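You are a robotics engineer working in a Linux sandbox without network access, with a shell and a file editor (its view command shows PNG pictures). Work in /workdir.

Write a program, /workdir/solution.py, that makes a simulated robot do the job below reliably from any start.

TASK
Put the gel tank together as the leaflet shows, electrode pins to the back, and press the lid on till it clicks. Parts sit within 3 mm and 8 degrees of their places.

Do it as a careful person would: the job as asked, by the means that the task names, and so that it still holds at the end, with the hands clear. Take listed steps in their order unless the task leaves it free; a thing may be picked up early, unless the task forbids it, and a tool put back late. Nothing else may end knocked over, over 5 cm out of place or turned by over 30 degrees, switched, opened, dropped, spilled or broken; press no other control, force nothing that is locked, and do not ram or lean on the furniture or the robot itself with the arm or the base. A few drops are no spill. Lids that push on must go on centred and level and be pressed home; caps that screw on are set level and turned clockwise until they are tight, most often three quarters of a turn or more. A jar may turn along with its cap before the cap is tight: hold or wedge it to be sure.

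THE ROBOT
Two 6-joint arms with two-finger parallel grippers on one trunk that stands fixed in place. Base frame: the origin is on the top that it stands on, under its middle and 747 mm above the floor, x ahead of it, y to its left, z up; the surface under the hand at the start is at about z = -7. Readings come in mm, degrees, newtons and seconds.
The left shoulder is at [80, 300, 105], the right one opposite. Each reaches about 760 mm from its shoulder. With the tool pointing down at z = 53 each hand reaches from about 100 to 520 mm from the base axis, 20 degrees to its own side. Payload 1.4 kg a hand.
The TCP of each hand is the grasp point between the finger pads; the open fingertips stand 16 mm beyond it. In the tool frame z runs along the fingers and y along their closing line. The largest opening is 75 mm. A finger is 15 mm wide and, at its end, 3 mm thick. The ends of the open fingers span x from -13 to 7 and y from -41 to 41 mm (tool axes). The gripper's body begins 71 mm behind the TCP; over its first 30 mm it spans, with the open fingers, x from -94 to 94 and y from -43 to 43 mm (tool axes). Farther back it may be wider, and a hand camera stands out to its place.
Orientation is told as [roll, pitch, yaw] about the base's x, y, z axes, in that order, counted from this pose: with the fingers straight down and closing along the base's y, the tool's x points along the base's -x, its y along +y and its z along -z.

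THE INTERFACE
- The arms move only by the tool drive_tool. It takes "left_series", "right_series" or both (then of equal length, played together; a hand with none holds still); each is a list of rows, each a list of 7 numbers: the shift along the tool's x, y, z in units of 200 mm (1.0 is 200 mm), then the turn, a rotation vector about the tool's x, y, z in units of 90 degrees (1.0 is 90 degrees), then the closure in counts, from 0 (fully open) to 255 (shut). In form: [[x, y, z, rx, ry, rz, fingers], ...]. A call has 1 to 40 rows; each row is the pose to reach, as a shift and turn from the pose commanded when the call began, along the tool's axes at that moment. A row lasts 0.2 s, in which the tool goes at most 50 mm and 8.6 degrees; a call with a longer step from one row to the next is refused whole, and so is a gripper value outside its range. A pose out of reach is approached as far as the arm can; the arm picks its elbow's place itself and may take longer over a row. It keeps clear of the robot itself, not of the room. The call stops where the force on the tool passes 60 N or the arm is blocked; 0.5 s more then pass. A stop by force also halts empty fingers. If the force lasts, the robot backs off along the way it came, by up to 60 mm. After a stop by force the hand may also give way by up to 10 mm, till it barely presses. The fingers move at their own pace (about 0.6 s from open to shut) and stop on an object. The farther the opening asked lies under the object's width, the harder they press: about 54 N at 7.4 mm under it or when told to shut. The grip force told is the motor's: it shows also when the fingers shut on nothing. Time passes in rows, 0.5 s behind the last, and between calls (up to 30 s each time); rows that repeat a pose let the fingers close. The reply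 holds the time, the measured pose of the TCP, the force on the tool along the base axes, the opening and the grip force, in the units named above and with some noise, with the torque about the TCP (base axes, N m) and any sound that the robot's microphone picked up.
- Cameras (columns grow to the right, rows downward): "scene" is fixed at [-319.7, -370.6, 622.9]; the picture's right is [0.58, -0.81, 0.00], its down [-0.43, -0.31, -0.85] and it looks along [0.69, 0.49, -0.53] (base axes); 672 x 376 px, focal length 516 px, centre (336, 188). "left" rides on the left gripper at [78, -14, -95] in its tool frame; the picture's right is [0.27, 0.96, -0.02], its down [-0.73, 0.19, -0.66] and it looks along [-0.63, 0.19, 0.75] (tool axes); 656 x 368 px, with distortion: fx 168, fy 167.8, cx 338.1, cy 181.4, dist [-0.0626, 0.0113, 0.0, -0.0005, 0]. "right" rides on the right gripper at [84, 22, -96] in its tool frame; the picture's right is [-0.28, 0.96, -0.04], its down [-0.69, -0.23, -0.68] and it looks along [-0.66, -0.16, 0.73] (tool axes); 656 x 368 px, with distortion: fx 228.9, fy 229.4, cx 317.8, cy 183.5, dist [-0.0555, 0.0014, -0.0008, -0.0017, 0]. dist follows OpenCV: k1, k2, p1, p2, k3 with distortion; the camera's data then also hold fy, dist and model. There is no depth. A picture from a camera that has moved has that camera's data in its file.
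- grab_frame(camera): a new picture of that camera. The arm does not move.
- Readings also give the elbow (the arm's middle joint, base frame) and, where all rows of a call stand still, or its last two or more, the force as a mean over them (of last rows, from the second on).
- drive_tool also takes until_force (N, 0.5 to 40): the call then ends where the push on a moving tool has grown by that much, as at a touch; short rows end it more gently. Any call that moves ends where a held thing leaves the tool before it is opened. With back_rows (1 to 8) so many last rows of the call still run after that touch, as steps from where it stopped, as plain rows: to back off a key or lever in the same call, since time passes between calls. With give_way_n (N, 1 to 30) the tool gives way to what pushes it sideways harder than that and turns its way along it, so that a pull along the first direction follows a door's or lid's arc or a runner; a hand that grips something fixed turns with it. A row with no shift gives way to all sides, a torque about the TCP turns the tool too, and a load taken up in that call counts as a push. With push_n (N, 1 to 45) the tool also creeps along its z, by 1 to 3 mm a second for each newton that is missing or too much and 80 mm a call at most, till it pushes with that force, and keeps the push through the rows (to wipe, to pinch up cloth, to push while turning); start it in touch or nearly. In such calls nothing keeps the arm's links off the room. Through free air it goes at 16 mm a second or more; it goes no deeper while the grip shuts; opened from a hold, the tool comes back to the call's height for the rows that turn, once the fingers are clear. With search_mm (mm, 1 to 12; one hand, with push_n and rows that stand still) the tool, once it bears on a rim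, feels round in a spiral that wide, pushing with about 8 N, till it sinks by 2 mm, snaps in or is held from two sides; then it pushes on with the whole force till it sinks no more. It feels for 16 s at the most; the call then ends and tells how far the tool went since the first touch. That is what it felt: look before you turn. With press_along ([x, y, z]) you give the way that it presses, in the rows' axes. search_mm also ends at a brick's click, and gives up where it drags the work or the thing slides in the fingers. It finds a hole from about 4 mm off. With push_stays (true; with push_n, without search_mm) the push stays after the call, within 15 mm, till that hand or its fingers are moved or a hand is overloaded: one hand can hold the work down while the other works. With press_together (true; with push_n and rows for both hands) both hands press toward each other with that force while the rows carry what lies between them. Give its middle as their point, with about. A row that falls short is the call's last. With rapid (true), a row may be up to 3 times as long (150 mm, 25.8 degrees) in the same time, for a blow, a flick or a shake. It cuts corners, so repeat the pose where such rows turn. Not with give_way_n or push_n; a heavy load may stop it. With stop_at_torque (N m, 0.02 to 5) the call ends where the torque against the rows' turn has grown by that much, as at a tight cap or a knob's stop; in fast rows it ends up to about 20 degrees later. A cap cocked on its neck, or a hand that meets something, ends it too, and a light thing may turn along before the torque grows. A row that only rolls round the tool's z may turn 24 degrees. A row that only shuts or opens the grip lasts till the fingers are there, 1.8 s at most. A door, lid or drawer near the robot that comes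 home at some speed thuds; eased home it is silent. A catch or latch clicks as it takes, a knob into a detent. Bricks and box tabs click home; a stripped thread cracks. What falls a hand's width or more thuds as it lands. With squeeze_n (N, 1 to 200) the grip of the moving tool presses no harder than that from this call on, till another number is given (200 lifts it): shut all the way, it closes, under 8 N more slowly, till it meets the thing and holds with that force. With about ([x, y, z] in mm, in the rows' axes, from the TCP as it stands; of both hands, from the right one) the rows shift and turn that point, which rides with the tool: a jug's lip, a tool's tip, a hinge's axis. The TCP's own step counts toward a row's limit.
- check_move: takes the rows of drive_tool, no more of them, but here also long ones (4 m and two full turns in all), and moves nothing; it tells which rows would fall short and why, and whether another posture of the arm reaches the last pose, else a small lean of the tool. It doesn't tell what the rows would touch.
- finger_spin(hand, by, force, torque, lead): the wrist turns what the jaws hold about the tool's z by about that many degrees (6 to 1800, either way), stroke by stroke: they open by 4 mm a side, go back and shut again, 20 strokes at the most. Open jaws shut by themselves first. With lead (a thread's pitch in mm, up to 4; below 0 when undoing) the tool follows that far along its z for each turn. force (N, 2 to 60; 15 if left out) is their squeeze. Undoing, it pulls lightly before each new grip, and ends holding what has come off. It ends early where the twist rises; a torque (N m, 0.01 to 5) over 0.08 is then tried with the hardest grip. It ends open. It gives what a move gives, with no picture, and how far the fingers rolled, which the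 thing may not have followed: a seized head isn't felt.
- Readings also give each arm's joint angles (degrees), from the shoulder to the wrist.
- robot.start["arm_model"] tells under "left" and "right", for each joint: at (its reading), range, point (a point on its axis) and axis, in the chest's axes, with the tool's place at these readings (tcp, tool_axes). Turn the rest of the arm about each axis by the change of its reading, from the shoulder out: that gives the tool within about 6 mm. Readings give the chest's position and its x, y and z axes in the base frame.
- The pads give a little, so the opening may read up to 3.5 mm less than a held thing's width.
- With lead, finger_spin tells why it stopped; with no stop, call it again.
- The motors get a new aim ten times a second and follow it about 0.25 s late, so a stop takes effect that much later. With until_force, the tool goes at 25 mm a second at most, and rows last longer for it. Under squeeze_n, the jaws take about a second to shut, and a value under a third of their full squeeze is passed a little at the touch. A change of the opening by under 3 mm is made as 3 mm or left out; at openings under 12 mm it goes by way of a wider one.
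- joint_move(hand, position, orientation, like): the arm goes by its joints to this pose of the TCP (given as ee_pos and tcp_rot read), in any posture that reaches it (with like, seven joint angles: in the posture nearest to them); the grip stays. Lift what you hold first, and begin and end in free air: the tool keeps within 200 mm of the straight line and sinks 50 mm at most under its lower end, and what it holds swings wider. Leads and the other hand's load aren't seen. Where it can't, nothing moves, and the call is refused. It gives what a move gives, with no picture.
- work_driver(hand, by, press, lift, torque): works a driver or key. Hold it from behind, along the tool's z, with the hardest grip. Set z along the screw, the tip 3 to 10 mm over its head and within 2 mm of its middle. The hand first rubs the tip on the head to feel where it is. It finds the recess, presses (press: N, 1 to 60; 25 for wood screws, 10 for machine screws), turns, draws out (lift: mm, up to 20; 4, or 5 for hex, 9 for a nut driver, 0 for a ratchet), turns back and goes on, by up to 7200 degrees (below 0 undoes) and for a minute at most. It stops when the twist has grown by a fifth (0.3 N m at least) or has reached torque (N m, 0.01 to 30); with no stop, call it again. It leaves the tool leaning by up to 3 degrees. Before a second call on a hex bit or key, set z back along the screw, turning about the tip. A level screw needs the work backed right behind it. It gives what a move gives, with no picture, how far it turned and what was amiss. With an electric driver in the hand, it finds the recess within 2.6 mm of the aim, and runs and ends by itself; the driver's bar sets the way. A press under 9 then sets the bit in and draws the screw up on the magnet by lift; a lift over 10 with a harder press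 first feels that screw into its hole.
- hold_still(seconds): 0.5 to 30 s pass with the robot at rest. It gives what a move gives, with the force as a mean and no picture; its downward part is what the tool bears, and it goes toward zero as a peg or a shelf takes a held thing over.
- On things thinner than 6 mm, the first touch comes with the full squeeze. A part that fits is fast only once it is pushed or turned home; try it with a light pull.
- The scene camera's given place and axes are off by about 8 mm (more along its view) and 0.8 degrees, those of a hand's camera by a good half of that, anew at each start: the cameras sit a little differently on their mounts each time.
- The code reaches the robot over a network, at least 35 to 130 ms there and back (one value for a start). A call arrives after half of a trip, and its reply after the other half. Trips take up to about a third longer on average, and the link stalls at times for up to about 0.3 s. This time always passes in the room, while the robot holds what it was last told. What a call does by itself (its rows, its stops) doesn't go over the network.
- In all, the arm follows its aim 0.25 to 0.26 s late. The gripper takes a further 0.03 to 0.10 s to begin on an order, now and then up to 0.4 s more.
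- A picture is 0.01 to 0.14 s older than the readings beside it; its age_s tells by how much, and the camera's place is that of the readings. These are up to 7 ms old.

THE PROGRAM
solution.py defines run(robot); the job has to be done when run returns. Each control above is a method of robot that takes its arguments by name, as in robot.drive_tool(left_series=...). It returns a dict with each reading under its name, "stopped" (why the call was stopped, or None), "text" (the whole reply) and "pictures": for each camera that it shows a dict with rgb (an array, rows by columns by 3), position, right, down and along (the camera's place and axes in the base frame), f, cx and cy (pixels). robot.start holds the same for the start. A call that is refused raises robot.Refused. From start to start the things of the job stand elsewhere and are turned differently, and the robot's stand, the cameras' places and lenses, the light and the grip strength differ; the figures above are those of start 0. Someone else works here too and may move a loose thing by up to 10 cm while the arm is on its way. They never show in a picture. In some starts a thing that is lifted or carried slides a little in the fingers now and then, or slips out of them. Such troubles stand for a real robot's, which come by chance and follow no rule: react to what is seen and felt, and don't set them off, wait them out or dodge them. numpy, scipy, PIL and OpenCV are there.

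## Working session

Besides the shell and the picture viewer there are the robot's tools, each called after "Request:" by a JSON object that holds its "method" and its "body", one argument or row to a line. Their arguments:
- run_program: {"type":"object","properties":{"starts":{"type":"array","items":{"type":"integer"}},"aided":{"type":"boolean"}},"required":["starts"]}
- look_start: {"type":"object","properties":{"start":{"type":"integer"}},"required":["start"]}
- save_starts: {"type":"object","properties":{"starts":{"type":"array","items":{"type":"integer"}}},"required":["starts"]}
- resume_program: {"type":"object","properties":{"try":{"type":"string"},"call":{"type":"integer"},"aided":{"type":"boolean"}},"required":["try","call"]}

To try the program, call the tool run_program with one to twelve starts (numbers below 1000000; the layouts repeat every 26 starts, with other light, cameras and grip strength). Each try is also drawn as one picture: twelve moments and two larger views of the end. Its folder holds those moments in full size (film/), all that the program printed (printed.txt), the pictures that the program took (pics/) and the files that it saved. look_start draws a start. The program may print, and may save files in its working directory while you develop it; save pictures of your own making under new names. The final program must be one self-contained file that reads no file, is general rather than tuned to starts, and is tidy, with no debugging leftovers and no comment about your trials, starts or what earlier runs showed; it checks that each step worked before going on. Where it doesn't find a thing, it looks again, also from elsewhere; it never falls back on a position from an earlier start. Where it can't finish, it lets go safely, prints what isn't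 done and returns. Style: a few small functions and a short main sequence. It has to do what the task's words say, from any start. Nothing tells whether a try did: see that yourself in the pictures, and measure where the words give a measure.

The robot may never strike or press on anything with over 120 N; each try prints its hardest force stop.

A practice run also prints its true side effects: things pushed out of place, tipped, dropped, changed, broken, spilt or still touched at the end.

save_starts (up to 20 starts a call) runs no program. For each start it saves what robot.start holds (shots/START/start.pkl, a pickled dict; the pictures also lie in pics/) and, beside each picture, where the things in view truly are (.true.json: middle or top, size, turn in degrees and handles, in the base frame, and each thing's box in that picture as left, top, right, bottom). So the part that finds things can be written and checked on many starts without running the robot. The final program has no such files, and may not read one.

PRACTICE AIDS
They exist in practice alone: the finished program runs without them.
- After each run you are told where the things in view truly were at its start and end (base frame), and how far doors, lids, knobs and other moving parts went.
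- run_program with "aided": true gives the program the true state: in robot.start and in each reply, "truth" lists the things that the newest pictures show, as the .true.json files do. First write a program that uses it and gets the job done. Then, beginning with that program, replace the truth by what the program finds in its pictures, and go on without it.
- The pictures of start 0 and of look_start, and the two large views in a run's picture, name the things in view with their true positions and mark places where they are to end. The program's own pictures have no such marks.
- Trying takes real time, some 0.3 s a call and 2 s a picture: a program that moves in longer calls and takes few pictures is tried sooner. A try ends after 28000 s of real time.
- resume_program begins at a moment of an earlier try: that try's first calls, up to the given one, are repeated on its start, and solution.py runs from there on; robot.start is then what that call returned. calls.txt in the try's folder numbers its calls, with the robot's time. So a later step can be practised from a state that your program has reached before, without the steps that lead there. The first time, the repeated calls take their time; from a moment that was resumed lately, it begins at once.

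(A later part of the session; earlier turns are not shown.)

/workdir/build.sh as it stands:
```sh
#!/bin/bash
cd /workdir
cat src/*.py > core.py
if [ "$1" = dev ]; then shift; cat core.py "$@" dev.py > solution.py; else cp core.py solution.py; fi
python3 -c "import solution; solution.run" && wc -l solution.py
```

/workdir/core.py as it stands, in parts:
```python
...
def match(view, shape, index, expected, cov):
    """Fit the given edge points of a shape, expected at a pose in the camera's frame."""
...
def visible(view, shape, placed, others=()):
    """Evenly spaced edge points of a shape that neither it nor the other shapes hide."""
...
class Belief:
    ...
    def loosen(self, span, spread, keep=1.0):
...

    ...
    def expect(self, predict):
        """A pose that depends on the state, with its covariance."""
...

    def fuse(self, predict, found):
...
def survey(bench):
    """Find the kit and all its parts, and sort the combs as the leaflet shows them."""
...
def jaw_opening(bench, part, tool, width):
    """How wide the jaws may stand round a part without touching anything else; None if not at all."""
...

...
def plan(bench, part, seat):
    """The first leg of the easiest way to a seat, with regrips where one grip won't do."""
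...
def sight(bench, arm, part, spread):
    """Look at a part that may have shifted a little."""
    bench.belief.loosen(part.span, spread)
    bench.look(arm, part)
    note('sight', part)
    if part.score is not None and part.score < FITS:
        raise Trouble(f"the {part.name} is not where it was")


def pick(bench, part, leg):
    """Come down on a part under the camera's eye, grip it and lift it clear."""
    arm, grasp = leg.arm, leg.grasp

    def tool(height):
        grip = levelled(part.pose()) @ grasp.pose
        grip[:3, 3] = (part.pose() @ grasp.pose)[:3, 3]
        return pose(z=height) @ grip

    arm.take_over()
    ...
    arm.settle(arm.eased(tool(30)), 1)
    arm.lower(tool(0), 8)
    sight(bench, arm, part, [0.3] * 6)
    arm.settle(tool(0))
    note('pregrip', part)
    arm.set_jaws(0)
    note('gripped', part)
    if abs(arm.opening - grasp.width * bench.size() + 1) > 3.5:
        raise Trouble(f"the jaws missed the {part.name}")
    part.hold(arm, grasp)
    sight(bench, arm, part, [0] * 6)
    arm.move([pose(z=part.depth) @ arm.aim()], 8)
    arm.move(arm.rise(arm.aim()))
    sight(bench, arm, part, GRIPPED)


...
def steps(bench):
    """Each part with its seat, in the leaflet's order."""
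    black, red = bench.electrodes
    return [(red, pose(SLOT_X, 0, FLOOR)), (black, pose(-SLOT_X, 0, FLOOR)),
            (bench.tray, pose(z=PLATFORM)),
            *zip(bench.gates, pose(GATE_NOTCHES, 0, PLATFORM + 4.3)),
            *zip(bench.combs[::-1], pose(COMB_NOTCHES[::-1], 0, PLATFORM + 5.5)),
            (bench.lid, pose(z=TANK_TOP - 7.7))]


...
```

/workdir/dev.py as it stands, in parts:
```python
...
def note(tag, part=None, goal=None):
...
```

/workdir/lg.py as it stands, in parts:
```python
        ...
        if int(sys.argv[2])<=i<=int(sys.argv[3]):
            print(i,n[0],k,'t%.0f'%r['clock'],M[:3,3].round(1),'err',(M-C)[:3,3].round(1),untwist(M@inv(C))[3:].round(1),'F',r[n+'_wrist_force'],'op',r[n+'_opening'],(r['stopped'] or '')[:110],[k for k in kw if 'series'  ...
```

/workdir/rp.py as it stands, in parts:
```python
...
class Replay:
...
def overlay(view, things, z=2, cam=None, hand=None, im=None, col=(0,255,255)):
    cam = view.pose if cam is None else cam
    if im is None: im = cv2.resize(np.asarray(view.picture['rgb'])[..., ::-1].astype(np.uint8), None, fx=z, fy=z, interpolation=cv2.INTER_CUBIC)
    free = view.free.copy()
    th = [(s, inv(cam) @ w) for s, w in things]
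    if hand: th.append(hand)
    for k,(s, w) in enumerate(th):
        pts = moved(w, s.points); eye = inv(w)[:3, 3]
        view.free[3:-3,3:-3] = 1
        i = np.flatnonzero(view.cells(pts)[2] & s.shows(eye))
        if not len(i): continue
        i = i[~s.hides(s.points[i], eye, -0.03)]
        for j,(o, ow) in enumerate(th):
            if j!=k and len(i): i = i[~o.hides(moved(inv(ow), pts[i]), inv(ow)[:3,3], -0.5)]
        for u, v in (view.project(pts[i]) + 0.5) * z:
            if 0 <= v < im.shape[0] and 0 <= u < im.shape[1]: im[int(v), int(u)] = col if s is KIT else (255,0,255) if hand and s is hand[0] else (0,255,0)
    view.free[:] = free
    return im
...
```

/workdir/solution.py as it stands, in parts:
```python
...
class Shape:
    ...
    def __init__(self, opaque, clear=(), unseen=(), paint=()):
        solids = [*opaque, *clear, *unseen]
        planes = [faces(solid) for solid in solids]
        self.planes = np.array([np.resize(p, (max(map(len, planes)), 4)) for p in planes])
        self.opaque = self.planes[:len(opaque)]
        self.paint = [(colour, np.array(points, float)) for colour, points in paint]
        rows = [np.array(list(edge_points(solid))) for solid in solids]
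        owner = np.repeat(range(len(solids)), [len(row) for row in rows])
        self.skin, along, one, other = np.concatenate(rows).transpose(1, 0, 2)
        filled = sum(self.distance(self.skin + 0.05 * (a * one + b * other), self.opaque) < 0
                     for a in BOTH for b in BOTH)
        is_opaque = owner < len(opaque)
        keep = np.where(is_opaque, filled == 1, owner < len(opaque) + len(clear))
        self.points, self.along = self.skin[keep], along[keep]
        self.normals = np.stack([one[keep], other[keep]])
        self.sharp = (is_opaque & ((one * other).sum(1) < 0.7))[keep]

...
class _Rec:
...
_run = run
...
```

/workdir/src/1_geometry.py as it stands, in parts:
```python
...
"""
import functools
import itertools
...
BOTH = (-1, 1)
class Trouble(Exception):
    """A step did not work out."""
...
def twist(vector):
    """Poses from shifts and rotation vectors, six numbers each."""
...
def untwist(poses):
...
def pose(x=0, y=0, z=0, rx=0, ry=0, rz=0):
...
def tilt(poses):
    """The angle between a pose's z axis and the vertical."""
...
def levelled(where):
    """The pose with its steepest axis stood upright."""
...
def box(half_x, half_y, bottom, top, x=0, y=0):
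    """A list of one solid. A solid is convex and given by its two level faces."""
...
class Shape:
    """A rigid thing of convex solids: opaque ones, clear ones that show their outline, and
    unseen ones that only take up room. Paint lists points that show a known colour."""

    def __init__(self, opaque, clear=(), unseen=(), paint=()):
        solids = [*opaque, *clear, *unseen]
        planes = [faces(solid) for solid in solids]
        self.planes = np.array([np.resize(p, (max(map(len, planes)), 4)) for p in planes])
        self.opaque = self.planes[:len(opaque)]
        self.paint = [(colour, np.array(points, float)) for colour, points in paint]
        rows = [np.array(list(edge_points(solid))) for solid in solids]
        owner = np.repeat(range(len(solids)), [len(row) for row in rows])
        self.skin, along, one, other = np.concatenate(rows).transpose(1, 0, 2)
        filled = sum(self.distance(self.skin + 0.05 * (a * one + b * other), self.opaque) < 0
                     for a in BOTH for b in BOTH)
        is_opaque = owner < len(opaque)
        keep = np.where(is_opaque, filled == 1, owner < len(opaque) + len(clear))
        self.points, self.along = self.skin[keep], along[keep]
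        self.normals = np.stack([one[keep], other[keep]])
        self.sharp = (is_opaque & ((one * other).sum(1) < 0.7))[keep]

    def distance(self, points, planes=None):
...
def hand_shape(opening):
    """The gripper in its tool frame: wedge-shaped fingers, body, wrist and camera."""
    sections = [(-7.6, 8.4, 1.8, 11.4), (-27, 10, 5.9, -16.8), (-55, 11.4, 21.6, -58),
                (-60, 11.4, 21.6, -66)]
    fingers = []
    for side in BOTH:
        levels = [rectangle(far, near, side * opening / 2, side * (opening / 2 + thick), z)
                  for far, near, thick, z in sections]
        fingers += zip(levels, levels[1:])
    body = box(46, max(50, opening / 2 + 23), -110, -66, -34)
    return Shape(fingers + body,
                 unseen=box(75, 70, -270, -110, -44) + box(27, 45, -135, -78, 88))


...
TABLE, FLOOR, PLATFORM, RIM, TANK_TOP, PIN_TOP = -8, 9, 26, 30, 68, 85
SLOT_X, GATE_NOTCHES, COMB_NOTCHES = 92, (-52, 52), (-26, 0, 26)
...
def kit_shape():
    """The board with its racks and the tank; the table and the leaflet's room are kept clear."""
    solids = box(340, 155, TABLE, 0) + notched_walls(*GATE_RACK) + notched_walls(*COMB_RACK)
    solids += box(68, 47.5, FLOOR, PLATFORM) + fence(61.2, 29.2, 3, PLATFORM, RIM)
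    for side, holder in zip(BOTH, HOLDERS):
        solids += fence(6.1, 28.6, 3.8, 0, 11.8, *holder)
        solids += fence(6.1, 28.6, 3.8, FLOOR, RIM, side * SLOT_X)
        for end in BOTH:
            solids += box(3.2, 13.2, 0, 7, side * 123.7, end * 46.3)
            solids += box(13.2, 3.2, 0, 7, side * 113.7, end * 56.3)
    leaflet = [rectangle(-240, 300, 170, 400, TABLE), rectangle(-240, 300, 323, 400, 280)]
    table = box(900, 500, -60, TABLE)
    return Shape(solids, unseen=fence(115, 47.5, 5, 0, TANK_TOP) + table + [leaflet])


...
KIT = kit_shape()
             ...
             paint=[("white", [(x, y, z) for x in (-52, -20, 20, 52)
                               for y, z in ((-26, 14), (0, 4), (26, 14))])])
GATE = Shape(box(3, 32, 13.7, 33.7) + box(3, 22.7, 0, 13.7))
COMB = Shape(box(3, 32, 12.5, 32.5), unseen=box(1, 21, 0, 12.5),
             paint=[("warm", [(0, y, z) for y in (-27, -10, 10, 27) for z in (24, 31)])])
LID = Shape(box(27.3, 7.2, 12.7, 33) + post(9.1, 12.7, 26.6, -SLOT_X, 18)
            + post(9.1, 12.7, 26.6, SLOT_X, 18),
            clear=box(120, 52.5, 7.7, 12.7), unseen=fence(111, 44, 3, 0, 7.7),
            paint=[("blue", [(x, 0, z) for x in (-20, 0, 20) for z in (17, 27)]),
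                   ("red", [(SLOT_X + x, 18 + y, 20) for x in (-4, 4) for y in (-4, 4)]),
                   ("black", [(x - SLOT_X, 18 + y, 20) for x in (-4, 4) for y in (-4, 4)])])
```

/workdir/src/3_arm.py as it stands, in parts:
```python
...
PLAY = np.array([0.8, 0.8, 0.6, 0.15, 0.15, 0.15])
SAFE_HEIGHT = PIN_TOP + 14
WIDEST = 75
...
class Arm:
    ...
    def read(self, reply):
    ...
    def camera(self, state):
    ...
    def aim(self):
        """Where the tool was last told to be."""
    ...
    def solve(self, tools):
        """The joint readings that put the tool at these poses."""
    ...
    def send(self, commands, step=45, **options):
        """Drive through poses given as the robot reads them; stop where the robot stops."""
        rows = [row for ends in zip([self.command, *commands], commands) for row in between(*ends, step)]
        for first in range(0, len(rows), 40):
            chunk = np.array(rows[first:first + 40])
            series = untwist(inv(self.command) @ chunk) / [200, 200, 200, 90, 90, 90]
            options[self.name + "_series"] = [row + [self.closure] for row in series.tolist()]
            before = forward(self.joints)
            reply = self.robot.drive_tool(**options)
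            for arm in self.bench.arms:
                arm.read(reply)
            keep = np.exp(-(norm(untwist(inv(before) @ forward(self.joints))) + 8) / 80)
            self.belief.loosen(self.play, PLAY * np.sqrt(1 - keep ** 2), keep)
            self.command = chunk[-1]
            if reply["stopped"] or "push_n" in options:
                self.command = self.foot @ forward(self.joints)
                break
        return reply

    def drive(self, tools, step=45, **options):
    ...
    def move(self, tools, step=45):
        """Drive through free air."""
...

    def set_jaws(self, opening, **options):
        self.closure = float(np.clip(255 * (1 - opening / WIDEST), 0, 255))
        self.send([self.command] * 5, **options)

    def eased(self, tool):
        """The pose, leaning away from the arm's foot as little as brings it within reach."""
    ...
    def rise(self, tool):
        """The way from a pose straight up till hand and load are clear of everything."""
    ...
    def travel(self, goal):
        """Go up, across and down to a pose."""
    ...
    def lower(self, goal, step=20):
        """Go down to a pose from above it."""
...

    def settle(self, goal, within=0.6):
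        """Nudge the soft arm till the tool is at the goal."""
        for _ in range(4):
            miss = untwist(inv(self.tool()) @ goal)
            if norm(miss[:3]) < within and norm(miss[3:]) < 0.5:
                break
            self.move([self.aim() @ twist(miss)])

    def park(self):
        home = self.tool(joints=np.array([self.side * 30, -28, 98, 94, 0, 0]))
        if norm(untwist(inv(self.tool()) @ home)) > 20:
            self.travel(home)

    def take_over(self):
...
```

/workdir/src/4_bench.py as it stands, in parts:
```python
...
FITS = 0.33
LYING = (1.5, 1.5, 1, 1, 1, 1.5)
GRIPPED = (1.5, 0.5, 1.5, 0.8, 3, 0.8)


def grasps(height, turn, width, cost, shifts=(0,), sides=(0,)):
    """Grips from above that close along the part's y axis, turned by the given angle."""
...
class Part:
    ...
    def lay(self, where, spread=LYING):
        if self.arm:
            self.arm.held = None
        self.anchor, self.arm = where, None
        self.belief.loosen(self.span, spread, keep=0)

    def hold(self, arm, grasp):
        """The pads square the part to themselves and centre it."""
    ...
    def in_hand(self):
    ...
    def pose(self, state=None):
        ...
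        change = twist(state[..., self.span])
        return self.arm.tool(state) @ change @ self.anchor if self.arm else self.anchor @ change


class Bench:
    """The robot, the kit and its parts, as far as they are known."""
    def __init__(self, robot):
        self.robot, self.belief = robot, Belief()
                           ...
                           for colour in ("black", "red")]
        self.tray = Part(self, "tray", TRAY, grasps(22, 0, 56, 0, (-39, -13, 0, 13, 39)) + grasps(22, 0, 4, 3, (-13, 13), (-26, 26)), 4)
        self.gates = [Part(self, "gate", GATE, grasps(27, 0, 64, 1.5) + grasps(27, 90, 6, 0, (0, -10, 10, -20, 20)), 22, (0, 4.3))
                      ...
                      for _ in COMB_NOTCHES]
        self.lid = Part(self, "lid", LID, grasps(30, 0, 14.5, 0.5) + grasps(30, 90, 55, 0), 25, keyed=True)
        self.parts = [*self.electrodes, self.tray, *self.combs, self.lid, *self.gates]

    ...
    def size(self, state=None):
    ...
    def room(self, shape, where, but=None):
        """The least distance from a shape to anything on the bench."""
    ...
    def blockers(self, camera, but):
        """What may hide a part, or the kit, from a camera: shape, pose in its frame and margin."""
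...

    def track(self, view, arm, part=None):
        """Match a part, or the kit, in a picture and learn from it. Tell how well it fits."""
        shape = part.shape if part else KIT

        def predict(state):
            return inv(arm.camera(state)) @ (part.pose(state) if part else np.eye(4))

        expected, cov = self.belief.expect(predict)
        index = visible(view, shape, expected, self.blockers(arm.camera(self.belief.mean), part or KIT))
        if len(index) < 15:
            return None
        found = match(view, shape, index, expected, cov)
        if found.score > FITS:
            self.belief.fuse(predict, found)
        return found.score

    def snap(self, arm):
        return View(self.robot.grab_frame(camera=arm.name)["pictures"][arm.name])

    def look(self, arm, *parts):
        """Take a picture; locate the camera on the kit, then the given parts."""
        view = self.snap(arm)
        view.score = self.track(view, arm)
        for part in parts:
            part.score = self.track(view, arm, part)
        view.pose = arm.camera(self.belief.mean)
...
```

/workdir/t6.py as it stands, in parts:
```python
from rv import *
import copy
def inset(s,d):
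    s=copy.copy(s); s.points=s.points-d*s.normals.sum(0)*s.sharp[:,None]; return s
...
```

```bash
cd /workdir && python3 - <<'E'
import re
def sub(f,a,b,c=1):
    s=open(f).read(); assert a in s,(f,a); open(f,'w').write(s.replace(a,b,c))
g='src/1_geometry.py'
sub(g,'''    unseen ones that only take up room. Paint lists points that show a known colour."""

    def __init__(self, opaque, clear=(), unseen=(), paint=()):''','''    unseen ones that only take up room. Paint lists points that show a known colour; rounded
    edges appear inset by the bevel."""

    def __init__(self, opaque, clear=(), unseen=(), paint=(), bevel=0.25):''')
sub(g,'''        self.points, self.along = self.skin[keep], along[keep]
        self.normals = np.stack([one[keep], other[keep]])
        self.sharp = (is_opaque & ((one * other).sum(1) < 0.7))[keep]
''','''        self.along, self.normals = along[keep], np.stack([one[keep], other[keep]])
        self.sharp = (is_opaque & ((one * other).sum(1) < 0.7))[keep]
        self.points = self.skin[keep] - bevel * self.sharp[:, None] * self.normals.sum(0)
''')
sub(g,'''    fingers = []
    for side in BOTH:
''','''    fingers, tips = [], []
    for side in BOTH:
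''')
sub(g,'''        fingers += zip(levels, levels[1:])
''','''        fingers += zip(levels, levels[1:])
        tips += box(7, 1.5, 4, 16, 0, side * (opening / 2 + 1.5))
''')
sub(g,'''    return Shape(fingers + body,
                 unseen=box(75, 70, -270, -110, -44) + box(27, 45, -135, -78, 88))''','''    wrist, camera = box(75, 70, -270, -110, -44), box(27, 45, -135, -78, 88)
    return Shape(fingers + body, unseen=tips + wrist + camera, bevel=0)''')
sub(g,"+ table + [leaflet])","+ table + [leaflet], bevel=0)")
sub(g,"for y, z in ((-26, 14), (0, 4), (26, 14))])])","for y, z in ((-26, 14), (0, 4), (26, 14))])], bevel=0.05)")
a='src/3_arm.py'
sub(a,'''if reply["stopped"] or "push_n" in options:''','''if reply["stopped"]:''')
sub(a,'''    def set_jaws(self, opening, **options):
        self.closure = float(np.clip(255 * (1 - opening / WIDEST), 0, 255))
        self.send([self.command] * 5, **options)
''','''    def set_jaws(self, opening):
        self.closure = float(np.clip(255 * (1 - opening / WIDEST), 0, 255))
        self.send([self.command] * 4)
''')
s=open(a).read()
i=s.index('    def settle('); j=s.index('    def park(')
s=s[:i]+'''    def steady(self, goal):
        """Ease to a pose nearby with a fading tremble, which frees the joints of their friction."""
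        joints = np.linspace(self.solve(self.aim()), self.solve(goal), 6)[np.minimum(range(1, 14), 5)]
        tremble = np.outer(np.linspace(1, 0, 13) * np.resize(BOTH, 13), TREMBLE)
        self.move(self.tool(joints=joints + tremble))

    def stir(self, goal):
        """Circle round a pose, out and back in, so that a part that bears on a rim drops in."""
        turns, radii = 1.2 * np.arange(36), np.interp(range(36), (0, 26, 35), (1.5, 5, 0))
        about = pose(*goal[:3, 3])
        self.move(about @ pose(radii * np.cos(turns), radii * np.sin(turns),
                               rz=0.3 * radii * np.sin(1.6 * turns)) @ inv(about) @ goal)

'''+s[j:]
s=s.replace('SAFE_HEIGHT =','TREMBLE = (0.7, 1.2, -1.2, 1.2, 1.2, 1.2)\nSAFE_HEIGHT =',1)
open(a,'w').write(s)
b='src/4_bench.py'
sub(b,'''LYING = (1.5, 1.5, 1, 1, 1, 1.5)
GRIPPED = (1.5, 0.5, 1.5, 0.8, 3, 0.8)
''','''LYING = np.array([1.2, 1.2, 0.5, 0.7, 0.7, 1.5])
GRIPPED = np.array([0.8, 0.5, 0.8, 0.6, 1.5, 0.6])
BOARD = np.array([1, 1, 0, 0, 0, 0.3])
''')
sub(b,'''        return self.arm.tool(state) @ change @ self.anchor if self.arm else self.anchor @ change
''','''        if self.arm:
            return self.arm.tool(state) @ change @ self.anchor
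        about = pose(*self.anchor[:3, 3])
        return about @ change @ inv(about) @ self.anchor
''')
s=open(b).read()
s=s.replace("grasps(22, 0, 56","grasps(26, 0, 56").replace("grasps(22, 0, 4","grasps(26, 0, 4").replace("grasps(30, 0, 14.5","grasps(33, 0, 14.5").replace("grasps(30, 90, 55","grasps(33, 90, 55")
i=s.index('    def track('); j=s.index('    def snap(')
s=s[:i]+'''    def track(self, view, arm, part=None):
        """Match a part, or the kit, in a picture and learn from it. Tell how well it fits."""
        shape, span, drift = KIT, self.kit, BOARD
        if part:
            shape, span, drift = part.shape, part.span, GRIPPED if part.arm else LYING

        def predict(state):
            return inv(arm.camera(state)) @ (part.pose(state) if part else np.eye(4))

        self.belief.loosen(span, 0.1 * drift)
        index = visible(view, shape, predict(self.belief.mean),
                        self.blockers(arm.camera(self.belief.mean), part or KIT))
        if len(index) < 15:
            return None
        doubt = copy.deepcopy(self.belief)
        doubt.loosen(span, 4 * drift)
        found, shifted = (match(view, shape, index, *belief.expect(predict)) for belief in (self.belief, doubt))
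        if shifted.score > max(found.score + 0.1, FITS + 0.1):
            note(f'shifted {found.score:.2f} {shifted.score:.2f}', part)
            self.belief.cov, found = doubt.cov, shifted
        if found.score > FITS:
            self.belief.fuse(predict, found)
        return found.score

'''+s[j:]
open(b,'w').write(s)
sub(g,"import functools","import copy\nimport functools")
E
cat > src/7_act.py <<'E'
# ---------------------------------------------------------------- handling

def sight(bench, arm, part):
    """Look at a part and make sure that it is where it should be."""
    view = bench.look(arm, part)
    note(f'sight k{view.score or 0:.2f}', part)
    if part.score is not None and part.score < FITS + 0.07:
        raise Trouble(f"the {part.name} is not where it was")


def pick(bench, part, leg):
    """Come down on a part under the camera's eye, grip it and lift it clear."""
    arm, grasp = leg.arm, leg.grasp

    def tool(height):
        grip = levelled(part.pose()) @ grasp.pose
        grip[:3, 3] = (part.pose() @ grasp.pose)[:3, 3]
        return arm.eased(pose(z=height) @ grip)

    arm.take_over()
    arm.travel(arm.rise(tool(0))[-1])
    sight(bench, arm, part)
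    arm.set_jaws(jaw_opening(bench, part, tool(0), grasp.width) or grasp.width + 7)
    arm.lower(tool(34))
    arm.steady(tool(32))
    sight(bench, arm, part)
    arm.move([tool(28), tool(14), tool(0)], 7)
    arm.move([arm.aim() @ twist(untwist(inv(arm.tool()) @ tool(0)).clip(-3, 3))])
    note(f'pregrip {untwist(inv(tool(0)) @ arm.tool())}')
    sight(bench, arm, part)
    arm.set_jaws(0)
    if abs(arm.opening - grasp.width * bench.size() + 1) > 3.5:
        raise Trouble(f"the jaws missed the {part.name}")
    part.hold(arm, grasp)
    sight(bench, arm, part)
    arm.move([pose(z=part.depth) @ arm.tool()], 7)
    arm.move(arm.rise(arm.aim()))
    sight(bench, arm, part)


def place(bench, part, goal):
    """Line a held part up over its goal and let it down till it is home."""
    arm = part.arm

    def tool(height):
        return pose(z=height) @ goal @ inv(part.in_hand())

    def is_stuck(height):
        note(f'down {height:.0f}', part, goal)
        return (part.pose() - goal)[2, 3] > max(height + 3.5, 2 if part.shape is not LID else 5)

    arm.travel(arm.rise(tool(0))[-1])
    sight(bench, arm, part)
    arm.lower(tool(part.depth + 6))
    sight(bench, arm, part)
    for _ in range(3):
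        arm.steady(tool(part.depth + 4))
        sight(bench, arm, part)
        if norm((part.pose() - goal)[:2, 3]) < 0.7:
            break
    for height in np.arange(part.depth - 6, -10, -8).clip(-3):
        arm.steady(tool(height))
        if is_stuck(height):
            sight(bench, arm, part)
            arm.stir(tool(height - 1))
            if is_stuck(height):
                raise Trouble(f"the {part.name} did not go in")
    sight(bench, arm, part)
    if part.shape is LID and goal[2, 3] > 30:
        for deeper in range(10, 140, 6):
            reply = arm.drive([tool(-deeper)] * 3)
            note(f'press {deeper} ' + str({k: v for k, v in reply.items() if not k.startswith(('left', 'right', 'chest', 'text', 'pict', 'clock'))}), part, goal)
            if reply["stopped"] or "click" in reply["text"] or reply[arm.name + "_wrist_force"][2] > 50:
                note(reply['text'].replace('\n', ' | '))
                break
        arm.move([tool(0)], 20)


def release(bench, part):
    """Let go of a part, back off and see where it has come to rest."""
    arm = part.arm
    arm.set_jaws(jaw_opening(bench, part, arm.tool(), part.width) or part.width + 7)
    part.lay(part.pose())
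    arm.move([arm.eased(pose(z=height) @ arm.tool()) for height in (15, 30)], 8)
    arm.move(arm.rise(arm.aim()))
    arm.set_jaws(WIDEST)
    sight(bench, arm, part)


def fit(bench, part, seat):
    for _ in range(5):
        try:
            legs = plan(bench, part, seat)
            note('plan ' + str([(l.arm.name, l.grasp.width, round(tilt(l.grasp.pose)), l.goal[:2, 3]) for l in legs]), part)
            if not part.arm:
                pick(bench, part, legs[0])
                legs = plan(bench, part, seat)
            arm = part.arm
            place(bench, part, legs[0].goal)
            release(bench, part)
            note('placed', part, legs[0].goal)
            if len(legs) == 1:
                if part.shape in (GATE, COMB):
                    bench.belief.loosen(bench.tray.span, LYING)
                    sight(bench, arm, bench.tray)
                return
        except Trouble as trouble:
            note(f'TROUBLE {trouble}', part)
            if 'did not go in' not in str(trouble):
                for arm in bench.arms:
                    bench.snap(arm)
                raise


def steps(bench):
    """Each part with its seat, in the leaflet's order."""
    black, red = bench.electrodes
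    yield from [(red, pose(SLOT_X, 0, FLOOR)), (black, pose(-SLOT_X, 0, FLOOR)), (bench.tray, pose(z=PLATFORM))]
    for part, x, z in zip(bench.gates + bench.combs[::-1], GATE_NOTCHES + COMB_NOTCHES[::-1], [4.3] * 2 + [5.5] * 3):
        tray = levelled(bench.tray.pose())
        tray[2, 3] = PLATFORM
        yield part, tray @ pose(x * np.sign(tray[0, 0]), 0, z)
    yield bench.lid, pose(z=TANK_TOP - 7.7)


def run(robot):
    bench = Bench(robot)
    survey(bench)
    for part, seat in steps(bench):
        fit(bench, part, seat)
    for arm in bench.arms:
        arm.park()
E
./build.sh dev && python3 t2.py 0 26 0 | cut -c1-220
```

```text
1256 solution.py
0 [363. 143.] lw56L20s13/15 lw56L10s24/20 lw4L5s2/15 lw6L5s22/22 lw6L5s19/19 lw6L0s23/16 lw6L5s26/21 lw6L5s28/20 rw55L0s25/26+lw55L10s20/19 t5
1 [358.  -5.] - rw11L5s17/19 lw56L5s21/10 rw6L15s38/15 rw6L5s30/15 lw6L5s30/12 lw6L10s35/14 lw6L10s35/11 rw14L15s36/13 t2
2 [ 338. -127.] rw56L10s18/20 rw56L10s22/9 lw56L20s14/2 rw6L5s29/18 rw6L0s25/17 rw6L15s12/29 lw6L30s30/10 rw6L25s9/38 rw55L5s23/13 t3
3 [ 338. -148.] rw11L5s5/7 rw56L0s19/20 lw56L25s50/4 rw6L5s30/19 rw6L0s26/18 rw6L10s11/26 rw6L10s4/7 rw6L20s12/37 rw55L0s5/9 t2
4 [354. -86.] rw56L10s16/17 rw11L10s13/28 lw56L15s28/9 rw6L5s30/15 rw6L5s30/21 lw6L15s38/11 lw6L20s39/10 lw6L15s13/3 rw55L10s26/16 t3
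5 [ 333. -137.] rw11L5s3/5 rw56L0s18/19 lw56L25s20/12 rw6L5s28/18 rw6L0s24/17 rw6L10s9/24 rw6L20s9/35 rw6L10s2/6 rw14L10s17/5 t2
6 [348. -40.] lw11L5s26/16 rw11L5s20/21 lw56L10s20/13 rw6L10s34/14 rw6L5s30/19 lw6L10s34/14 lw6L10s35/11 lw6L15s40/12 rw55L10s33/12 t2
7 [353. -81.] rw56L10s13/15 rw11L10s5/8 lw56L15s30/10 rw6L5s30/13 rw6L0s26/16 lw6L15s39/15 lw6L15s39/8 lw6L25s38/15 rw55L10s31/15 t2
8 [357. -67.] rw56L10s13/12 rw11L5s9/11 lw56L15s16/12 rw6L40s15/44 rw6L5s29/19 lw6L15s38/16 lw6L15s38/11 lw6L20s42/11 rw55L10s25/13 t12
9 [348. -88.] lw11L10s27/16 rw56L0s17/18 lw56L15s29/7 rw6L5s29/13 rw6L5s29/20 lw6L15s37/11 lw6L20s34/11 lw6L30s34/14 rw55L10s24/15 t2
10 [365. -22.] lw11L0s22/22+lw11L5s22/17 rw56L0s13/15 lw56L10s26/14 rw6L10s35/12 rw6L5s30/16 lw6L10s35/15 lw6L10s35/11 lw6L15s37/11 rw55L10s23/10 t3
11 [340. -29.] lw11L5s27/18 rw56L0s15/17 lw56L5s21/9 rw6L35s23/47+lw6L5s29/15 rw6L5s30/19 lw6L5s30/12 lw6L10s35/14 lw6L10s35/10 rw55L10s25/13 t29
12 [ 355. -118.] rw56L10s16/17 rw11L5s4/12 lw56L25s33/12 rw6L5s29/15 rw6L0s25/16 lw6L20s42/8 lw6L30s37/13 lw6L35s30/7 rw55L0s23/20+rw55L10s24/16 t3
13 [344. -39.] rw56L10s12/10 - lw56L10s26/13 rw6L10s33/15 rw6L5s29/18 lw6L10s33/14 lw6L10s34/10 lw6L15s36/11 rw55L10s31/12 t2
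14 [ 343. -121.] rw11L5s7/13 rw56L0s18/19 lw56L20s28/2 rw6L5s29/16 rw6L0s25/16 lw6L20s41/10 lw6L30s35/15 lw6L35s28/8 rw55L0s19/19+rw55L5s24/11 t3
15 [ 332. -107.] rw11L0s4/10 rw56L0s21/21 lw56L15s21/6 rw6L5s31/18 rw6L0s27/18 lw6L15s38/11 lw6L20s35/10 rw6L10s4/8 rw55L5s28/13 t2
16 [358. -45.] lw11L5s27/16 rw11L5s19/22 lw56L10s25/12 rw6L10s36/16 rw6L5s32/20 lw6L10s35/14 lw6L10s36/10 lw6L15s41/11 rw55L10s25/14 t3
17 [364.  -1.] rw56L20s3/15 lw11L0s23/21+rw11L5s19/18 lw56L5s19/10 rw6L15s38/14 rw64L0s9/10 lw6L5s29/12 lw6L10s35/15 lw6L10s35/11 rw55L15s25/13 t8
18 [363. -50.] rw56L10s9/9 rw11L5s5/11 lw56L10s13/8 rw6L10s34/14 rw6L5s31/19 lw6L10s34/12 lw6L15s40/15 lw6L15s40/8 rw55L10s18/12 t2
19 [353. -74.] lw11L0s21/22+lw11L5s23/13 rw56L0s16/18 lw56L15s25/15 rw6L5s30/14 rw6L5s30/20 lw6L15s35/13 lw6L20s39/13 lw6L25s31/9 rw55L5s6/10 t3
20 [364. -72.] rw56L10s12/13 rw11L5s6/12 lw56L15s13/10 rw6L5s30/11 rw6L5s30/20 lw6L15s40/15 lw6L15s39/9 lw6L25s40/16 rw14L10s12/13 t2
21 [ 319. -137.] rw11L5s8/9 rw56L0s21/21 lw56L20s39/5 rw6L0s26/16 rw6L0s26/19 rw6L10s11/26 rw6L15s8/4 rw6L5s5/14 rw55L5s28/15 t2
22 [368.  -5.] lw11L5s25/16 rw11L10s19/23 lw56L10s23/14 rw6L15s37/12 rw6L5s29/13 lw6L10s33/16 lw6L10s34/12 lw6L15s39/15 rw55L15s22/11 t2
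23 [362.  24.] rw11L5s13/20+lw11L5s19/18 - lw56L5s15/11 rw6L20s40/14 rw6L10s32/16 lw6L5s29/13 lw6L10s34/16 lw6L10s34/12 rw55L20s17/14 t2
24 [362. -14.] lw11L0s21/21+lw11L5s21/16 rw56L0s14/13 lw56L10s19/13 rw6L15s37/15 rw6L5s29/15 lw6L10s33/15 lw6L10s34/12 lw6L15s38/13 rw55L15s20/13 t2
25 [374.  22.] rw11L5s13/22+lw11L5s20/19 lw11L0s23/18+rw11L5s22/16 lw56L5s21/12 lw64L15s19/24 rw6L5s29/11 lw6L5s30/14 lw6L5s30/11 lw6L10s35/14 rw55L15s19/9 t6
```

Request:
{"method": "run_program", "body": {
  "starts": [6,22]
}}

```text
start 6: the program ran to its end; ended at 260 s after 87 calls; force stops 0; side effects: none; picture: runs/012_start6/film.png
truly, at the start (base frame, mm): black electrode middle [277.0, 153.0, 40.0], turned -95.0 degrees; red electrode middle [423.0, -215.0, 40.0], turned -92.0 degrees; gel casting tray middle [444.0, 199.0, 15.0], turned 70.0 degrees; casting gate middle [282.0, -191.0, 23.0], turned 88.0 degrees; casting gate middle [281.0, -226.0, 23.0], turned 88.0 degrees; yellow gel comb middle [328.0, 192.0, 24.0], turned 88.0 degrees; green gel comb middle [331.0, 256.0, 24.0], turned 88.0 degrees; orange gel comb middle [330.0, 224.0, 24.0], turned 88.0 degrees; gel tank lid middle [365.0, -409.0, 16.0], turned -130.0 degrees; teal lab t-shirt middle [441.0, 448.0, 39.0], its own corners (two of the hem, then the upper outer ends) [[445.0, 354.0, -2.0], [423.0, 459.0, -4.0], [566.0, 362.0, 7.0], [378.0, 382.0, -4.0]], the middle of its top edge [478.0, 557.0, -1.0], 12% lying open; gel tank middle [348.0, -40.0, 36.0], turned -92.0 degrees; gel tank kit board middle [348.0, -40.0, 12.0], turned -92.0 degrees; gel tank leaflet middle [619.0, -53.0, 128.0], turned -94.0 degrees
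truly, at the end (base frame, mm): black electrode middle [277.0, 153.0, 40.0], turned -95.0 degrees; red electrode middle [423.0, -215.0, 40.0], turned -92.0 degrees; gel casting tray middle [444.0, 199.0, 15.0], turned 70.0 degrees; casting gate middle [282.0, -191.0, 23.0], turned 88.0 degrees; casting gate middle [281.0, -226.0, 23.0], turned 88.0 degrees; yellow gel comb middle [328.0, 192.0, 24.0], turned 88.0 degrees; green gel comb middle [331.0, 256.0, 24.0], turned 88.0 degrees; orange gel comb middle [330.0, 224.0, 24.0], turned 88.0 degrees; gel tank lid middle [365.0, -409.0, 16.0], turned -130.0 degrees; teal lab t-shirt middle [441.0, 448.0, 39.0], its own corners (two of the hem, then the upper outer ends) [[445.0, 354.0, -2.0], [423.0, 459.0, -4.0], [566.0, 362.0, 7.0], [378.0, 382.0, -4.0]], the middle of its top edge [478.0, 557.0, -1.0], 12% lying open; gel tank middle [348.0, -40.0, 36.0], turned -92.0 degrees; gel tank kit board middle [348.0, -40.0, 12.0], turned -92.0 degrees; gel tank leaflet middle [619.0, -53.0, 128.0], turned -94.0 degrees
TROUBLE the gate was not found
real 301 cpu 114

start 22: the program ran to its end; ended at 249 s after 87 calls; force stops 0; side effects: none; picture: runs/012_start22/film.png
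truly, at the start (base frame, mm): black electrode middle [283.0, 167.0, 44.0], turned -90.0 degrees; red electrode middle [460.0, -157.0, 44.0], turned -91.0 degrees; gel casting tray middle [486.0, 241.0, 19.0], turned 169.0 degrees; casting gate middle [309.0, -161.0, 27.0], turned 90.0 degrees; casting gate middle [310.0, -196.0, 27.0], turned 90.0 degrees; yellow gel comb middle [337.0, 228.0, 28.0], turned 90.0 degrees; green gel comb middle [337.0, 294.0, 28.0], turned -90.0 degrees; orange gel comb middle [337.0, 261.0, 28.0], turned 90.0 degrees; gel tank lid middle [381.0, -261.0, 22.0], turned 6.0 degrees; teal lab t-shirt middle [438.0, 487.0, 42.0], its own corners (two of the hem, then the upper outer ends) [[447.0, 393.0, 2.0], [419.0, 497.0, 0.0], [567.0, 407.0, 10.0], [379.0, 418.0, -1.0]], the middle of its top edge [470.0, 597.0, 3.0], 12% lying open; gel tank middle [368.0, -5.0, 40.0], turned -90.0 degrees; gel tank kit board middle [368.0, -5.0, 15.0], turned -90.0 degrees; gel tank leaflet middle [637.0, -17.0, 131.0], turned -90.0 degrees
truly, at the end (base frame, mm): black electrode middle [283.0, 167.0, 44.0], turned -90.0 degrees; red electrode middle [460.0, -157.0, 44.0], turned -91.0 degrees; gel casting tray middle [486.0, 241.0, 19.0], turned 169.0 degrees; casting gate middle [309.0, -161.0, 27.0], turned 90.0 degrees; casting gate middle [310.0, -196.0, 27.0], turned 90.0 degrees; yellow gel comb middle [337.0, 228.0, 28.0], turned 90.0 degrees; green gel comb middle [337.0, 294.0, 28.0], turned -90.0 degrees; orange gel comb middle [337.0, 261.0, 28.0], turned 90.0 degrees; gel tank lid middle [381.0, -261.0, 22.0], turned 6.0 degrees; teal lab t-shirt middle [438.0, 487.0, 42.0], its own corners (two of the hem, then the upper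 outer ends) [[447.0, 393.0, 2.0], [419.0, 497.0, 0.0], [567.0, 407.0, 10.0], [379.0, 418.0, -1.0]], the middle of its top edge [470.0, 597.0, 3.0], 12% lying open; gel tank middle [368.0, -5.0, 40.0], turned -90.0 degrees; gel tank kit board middle [368.0, -5.0, 15.0], turned -90.0 degrees; gel tank leaflet middle [637.0, -17.0, 131.0], turned -90.0 degrees
TROUBLE the gate was not found
real 294 cpu 113
```

```bash
cd /workdir && cat > ed.py <<'E'
def sub(f,a,b,c=1):
    import glob
    f=glob.glob(f'/workdir/src/{f}_*.py')[0] if isinstance(f,int) else f
    s=open(f).read(); assert a in s,(f,a); open(f,'w').write(s.replace(a,b,c))
def cut(f,a,b,new):
    import glob
    f=glob.glob(f'/workdir/src/{f}_*.py')[0] if isinstance(f,int) else f
    s=open(f).read(); i=s.index(a); j=s.index(b,i+1) if b else len(s); open(f,'w').write(s[:i]+new+s[j:])
E
python3 - <<'E'
from ed import *
sub(1,"self.opaque = self.planes[:len(opaque)]","self.opaque, self.bevel = self.planes[:len(opaque)], bevel")
sub(2,"eye, -0.03)]","eye, -0.03 - shape.bevel)]")
sub('rp.py',"eye, -0.03)]","eye, -0.03 - s.bevel)]")
E
./build.sh dev
cat > rr.py <<'E'
"""replay a log with the CURRENT code, print notes"""
import sys
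from rp import *
import solution as S
R=Replay(sys.argv[1]); S.REC=S._Rec(R)
try: S._run(S.REC)
except (End,S.Trouble) as e: print('end:',e,R.i)
a,b=(list(map(int,sys.argv[2:4]))+[0,9999])[:2] if len(sys.argv)>2 else (0,9999)
import re
for l in S._LINES:
    if a<=int(l.split()[0])<=b: print(re.sub(' +',' ',l).replace('[ ','[').replace(' electrode','')[:150])
E
time python3 rr.py 010_start6
```

```text
1256 solution.py
end: diverged at 64: grab_frame vs drive_tool 64
 59 plan [('right', 11, 5, array([92.0, 0.0]))] red sc 0 at [175.2 85.3 -0.1 0.1 0.2 0.7] op 75.1 F [-2.8 3.8 -2.0]
 62 sight k0.75 red sc 0.69 at [175.1 85.7 0.1 0.3 -0.2 -0.1] op 75.1 F [-4.4 -1.3 -3.2]
real	0m38.583s
user	0m42.598s
sys	0m0.632s
```

Request:
{"method": "run_program", "body": {
  "starts": [6,22]
}}

```text
start 6: the program ran to its end; ended at 352 s after 190 calls; force stops 0; side effects: none; picture: runs/013_start6/film.png
truly, at the start (base frame, mm): black electrode middle [277.0, 153.0, 40.0], turned -95.0 degrees; red electrode middle [423.0, -215.0, 40.0], turned -92.0 degrees; gel casting tray middle [444.0, 199.0, 15.0], turned 70.0 degrees; casting gate middle [282.0, -191.0, 23.0], turned 88.0 degrees; casting gate middle [281.0, -226.0, 23.0], turned 88.0 degrees; yellow gel comb middle [328.0, 192.0, 24.0], turned 88.0 degrees; green gel comb middle [331.0, 256.0, 24.0], turned 88.0 degrees; orange gel comb middle [330.0, 224.0, 24.0], turned 88.0 degrees; gel tank lid middle [365.0, -409.0, 16.0], turned -130.0 degrees; teal lab t-shirt middle [441.0, 448.0, 39.0], its own corners (two of the hem, then the upper outer ends) [[445.0, 354.0, -2.0], [423.0, 459.0, -4.0], [566.0, 362.0, 7.0], [378.0, 382.0, -4.0]], the middle of its top edge [478.0, 557.0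, -1.0], 12% lying open; gel tank middle [348.0, -40.0, 36.0], turned -92.0 degrees; gel tank kit board middle [348.0, -40.0, 12.0], turned -92.0 degrees; gel tank leaflet middle [619.0, -53.0, 128.0], turned -94.0 degrees
truly, at the end (base frame, mm): black electrode middle [352.0, 49.0, 48.0], turned -93.0 degrees; red electrode middle [344.0, -130.0, 48.0], turned -92.0 degrees; gel casting tray middle [348.0, -40.0, 41.0], turned -92.0 degrees; casting gate middle [350.0, 11.0, 49.0], turned 88.0 degrees; casting gate middle [281.0, -226.0, 23.0], turned 88.0 degrees; yellow gel comb middle [328.0, 192.0, 24.0], turned 88.0 degrees; green gel comb middle [331.0, 256.0, 24.0], turned 88.0 degrees; orange gel comb middle [330.0, 224.0, 24.0], turned 88.0 degrees; gel tank lid middle [365.0, -409.0, 16.0], turned -130.0 degrees; gel tank middle [347.0, -40.0, 36.0], turned -92.0 degrees; gel tank kit board middle [348.0, -40.0, 12.0], turned -92.0 degrees; teal lab t-shirt middle [441.0, 448.0, 39.0], its own corners (two of the hem, then the upper outer ends) [[445.0, 354.0, -2.0], [423.0, 459.0, -4.0], [566.0, 362.0, 7.0], [378.0, 382.0, -4.0]], the middle of its top edge [478.0, 557.0, -1.0], 12% lying open; gel tank leaflet middle [619.0, -53.0, 128.0], turned -94.0 degrees
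TROUBLE the gate is not where it was
real 420 cpu 51

start 22: the program ran to its end; ended at 333 s after 190 calls; force stops 0; side effects: none; picture: runs/013_start22/film.png
truly, at the start (base frame, mm): black electrode middle [283.0, 167.0, 44.0], turned -90.0 degrees; red electrode middle [460.0, -157.0, 44.0], turned -91.0 degrees; gel casting tray middle [486.0, 241.0, 19.0], turned 169.0 degrees; casting gate middle [309.0, -161.0, 27.0], turned 90.0 degrees; casting gate middle [310.0, -196.0, 27.0], turned 90.0 degrees; yellow gel comb middle [337.0, 228.0, 28.0], turned 90.0 degrees; green gel comb middle [337.0, 294.0, 28.0], turned -90.0 degrees; orange gel comb middle [337.0, 261.0, 28.0], turned 90.0 degrees; gel tank lid middle [381.0, -261.0, 22.0], turned 6.0 degrees; teal lab t-shirt middle [438.0, 487.0, 42.0], its own corners (two of the hem, then the upper outer ends) [[447.0, 393.0, 2.0], [419.0, 497.0, 0.0], [567.0, 407.0, 10.0], [379.0, 418.0, -1.0]], the middle of its top edge [470.0, 597.0, 3.0], 12% lying open; gel tank middle [368.0, -5.0, 40.0], turned -90.0 degrees; gel tank kit board middle [368.0, -5.0, 15.0], turned -90.0 degrees; gel tank leaflet middle [637.0, -17.0, 131.0], turned -90.0 degrees
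truly, at the end (base frame, mm): black electrode middle [368.0, 86.0, 52.0], turned -90.0 degrees; red electrode middle [369.0, -96.0, 52.0], turned -89.0 degrees; gel casting tray middle [368.0, -5.0, 45.0], turned 91.0 degrees; casting gate middle [367.0, 46.0, 53.0], turned 90.0 degrees; casting gate middle [310.0, -196.0, 27.0], turned 90.0 degrees; yellow gel comb middle [337.0, 228.0, 28.0], turned 90.0 degrees; green gel comb middle [337.0, 294.0, 28.0], turned -90.0 degrees; orange gel comb middle [337.0, 261.0, 28.0], turned 90.0 degrees; gel tank lid middle [351.0, -266.0, 22.0], turned 5.0 degrees; gel tank middle [368.0, -5.0, 40.0], turned -90.0 degrees; gel tank kit board middle [368.0, -5.0, 15.0], turned -90.0 degrees; teal lab t-shirt middle [438.0, 487.0, 42.0], its own corners (two of the hem, then the upper outer ends) [[447.0, 393.0, 2.0], [419.0, 497.0, 0.0], [567.0, 407.0, 10.0], [379.0, 418.0, -1.0]], the middle of its top edge [470.0, 597.0, 3.0], 12% lying open; gel tank leaflet middle [637.0, -17.0, 131.0], turned -90.0 degrees
TROUBLE the gate is not where it was
real 407 cpu 52
```

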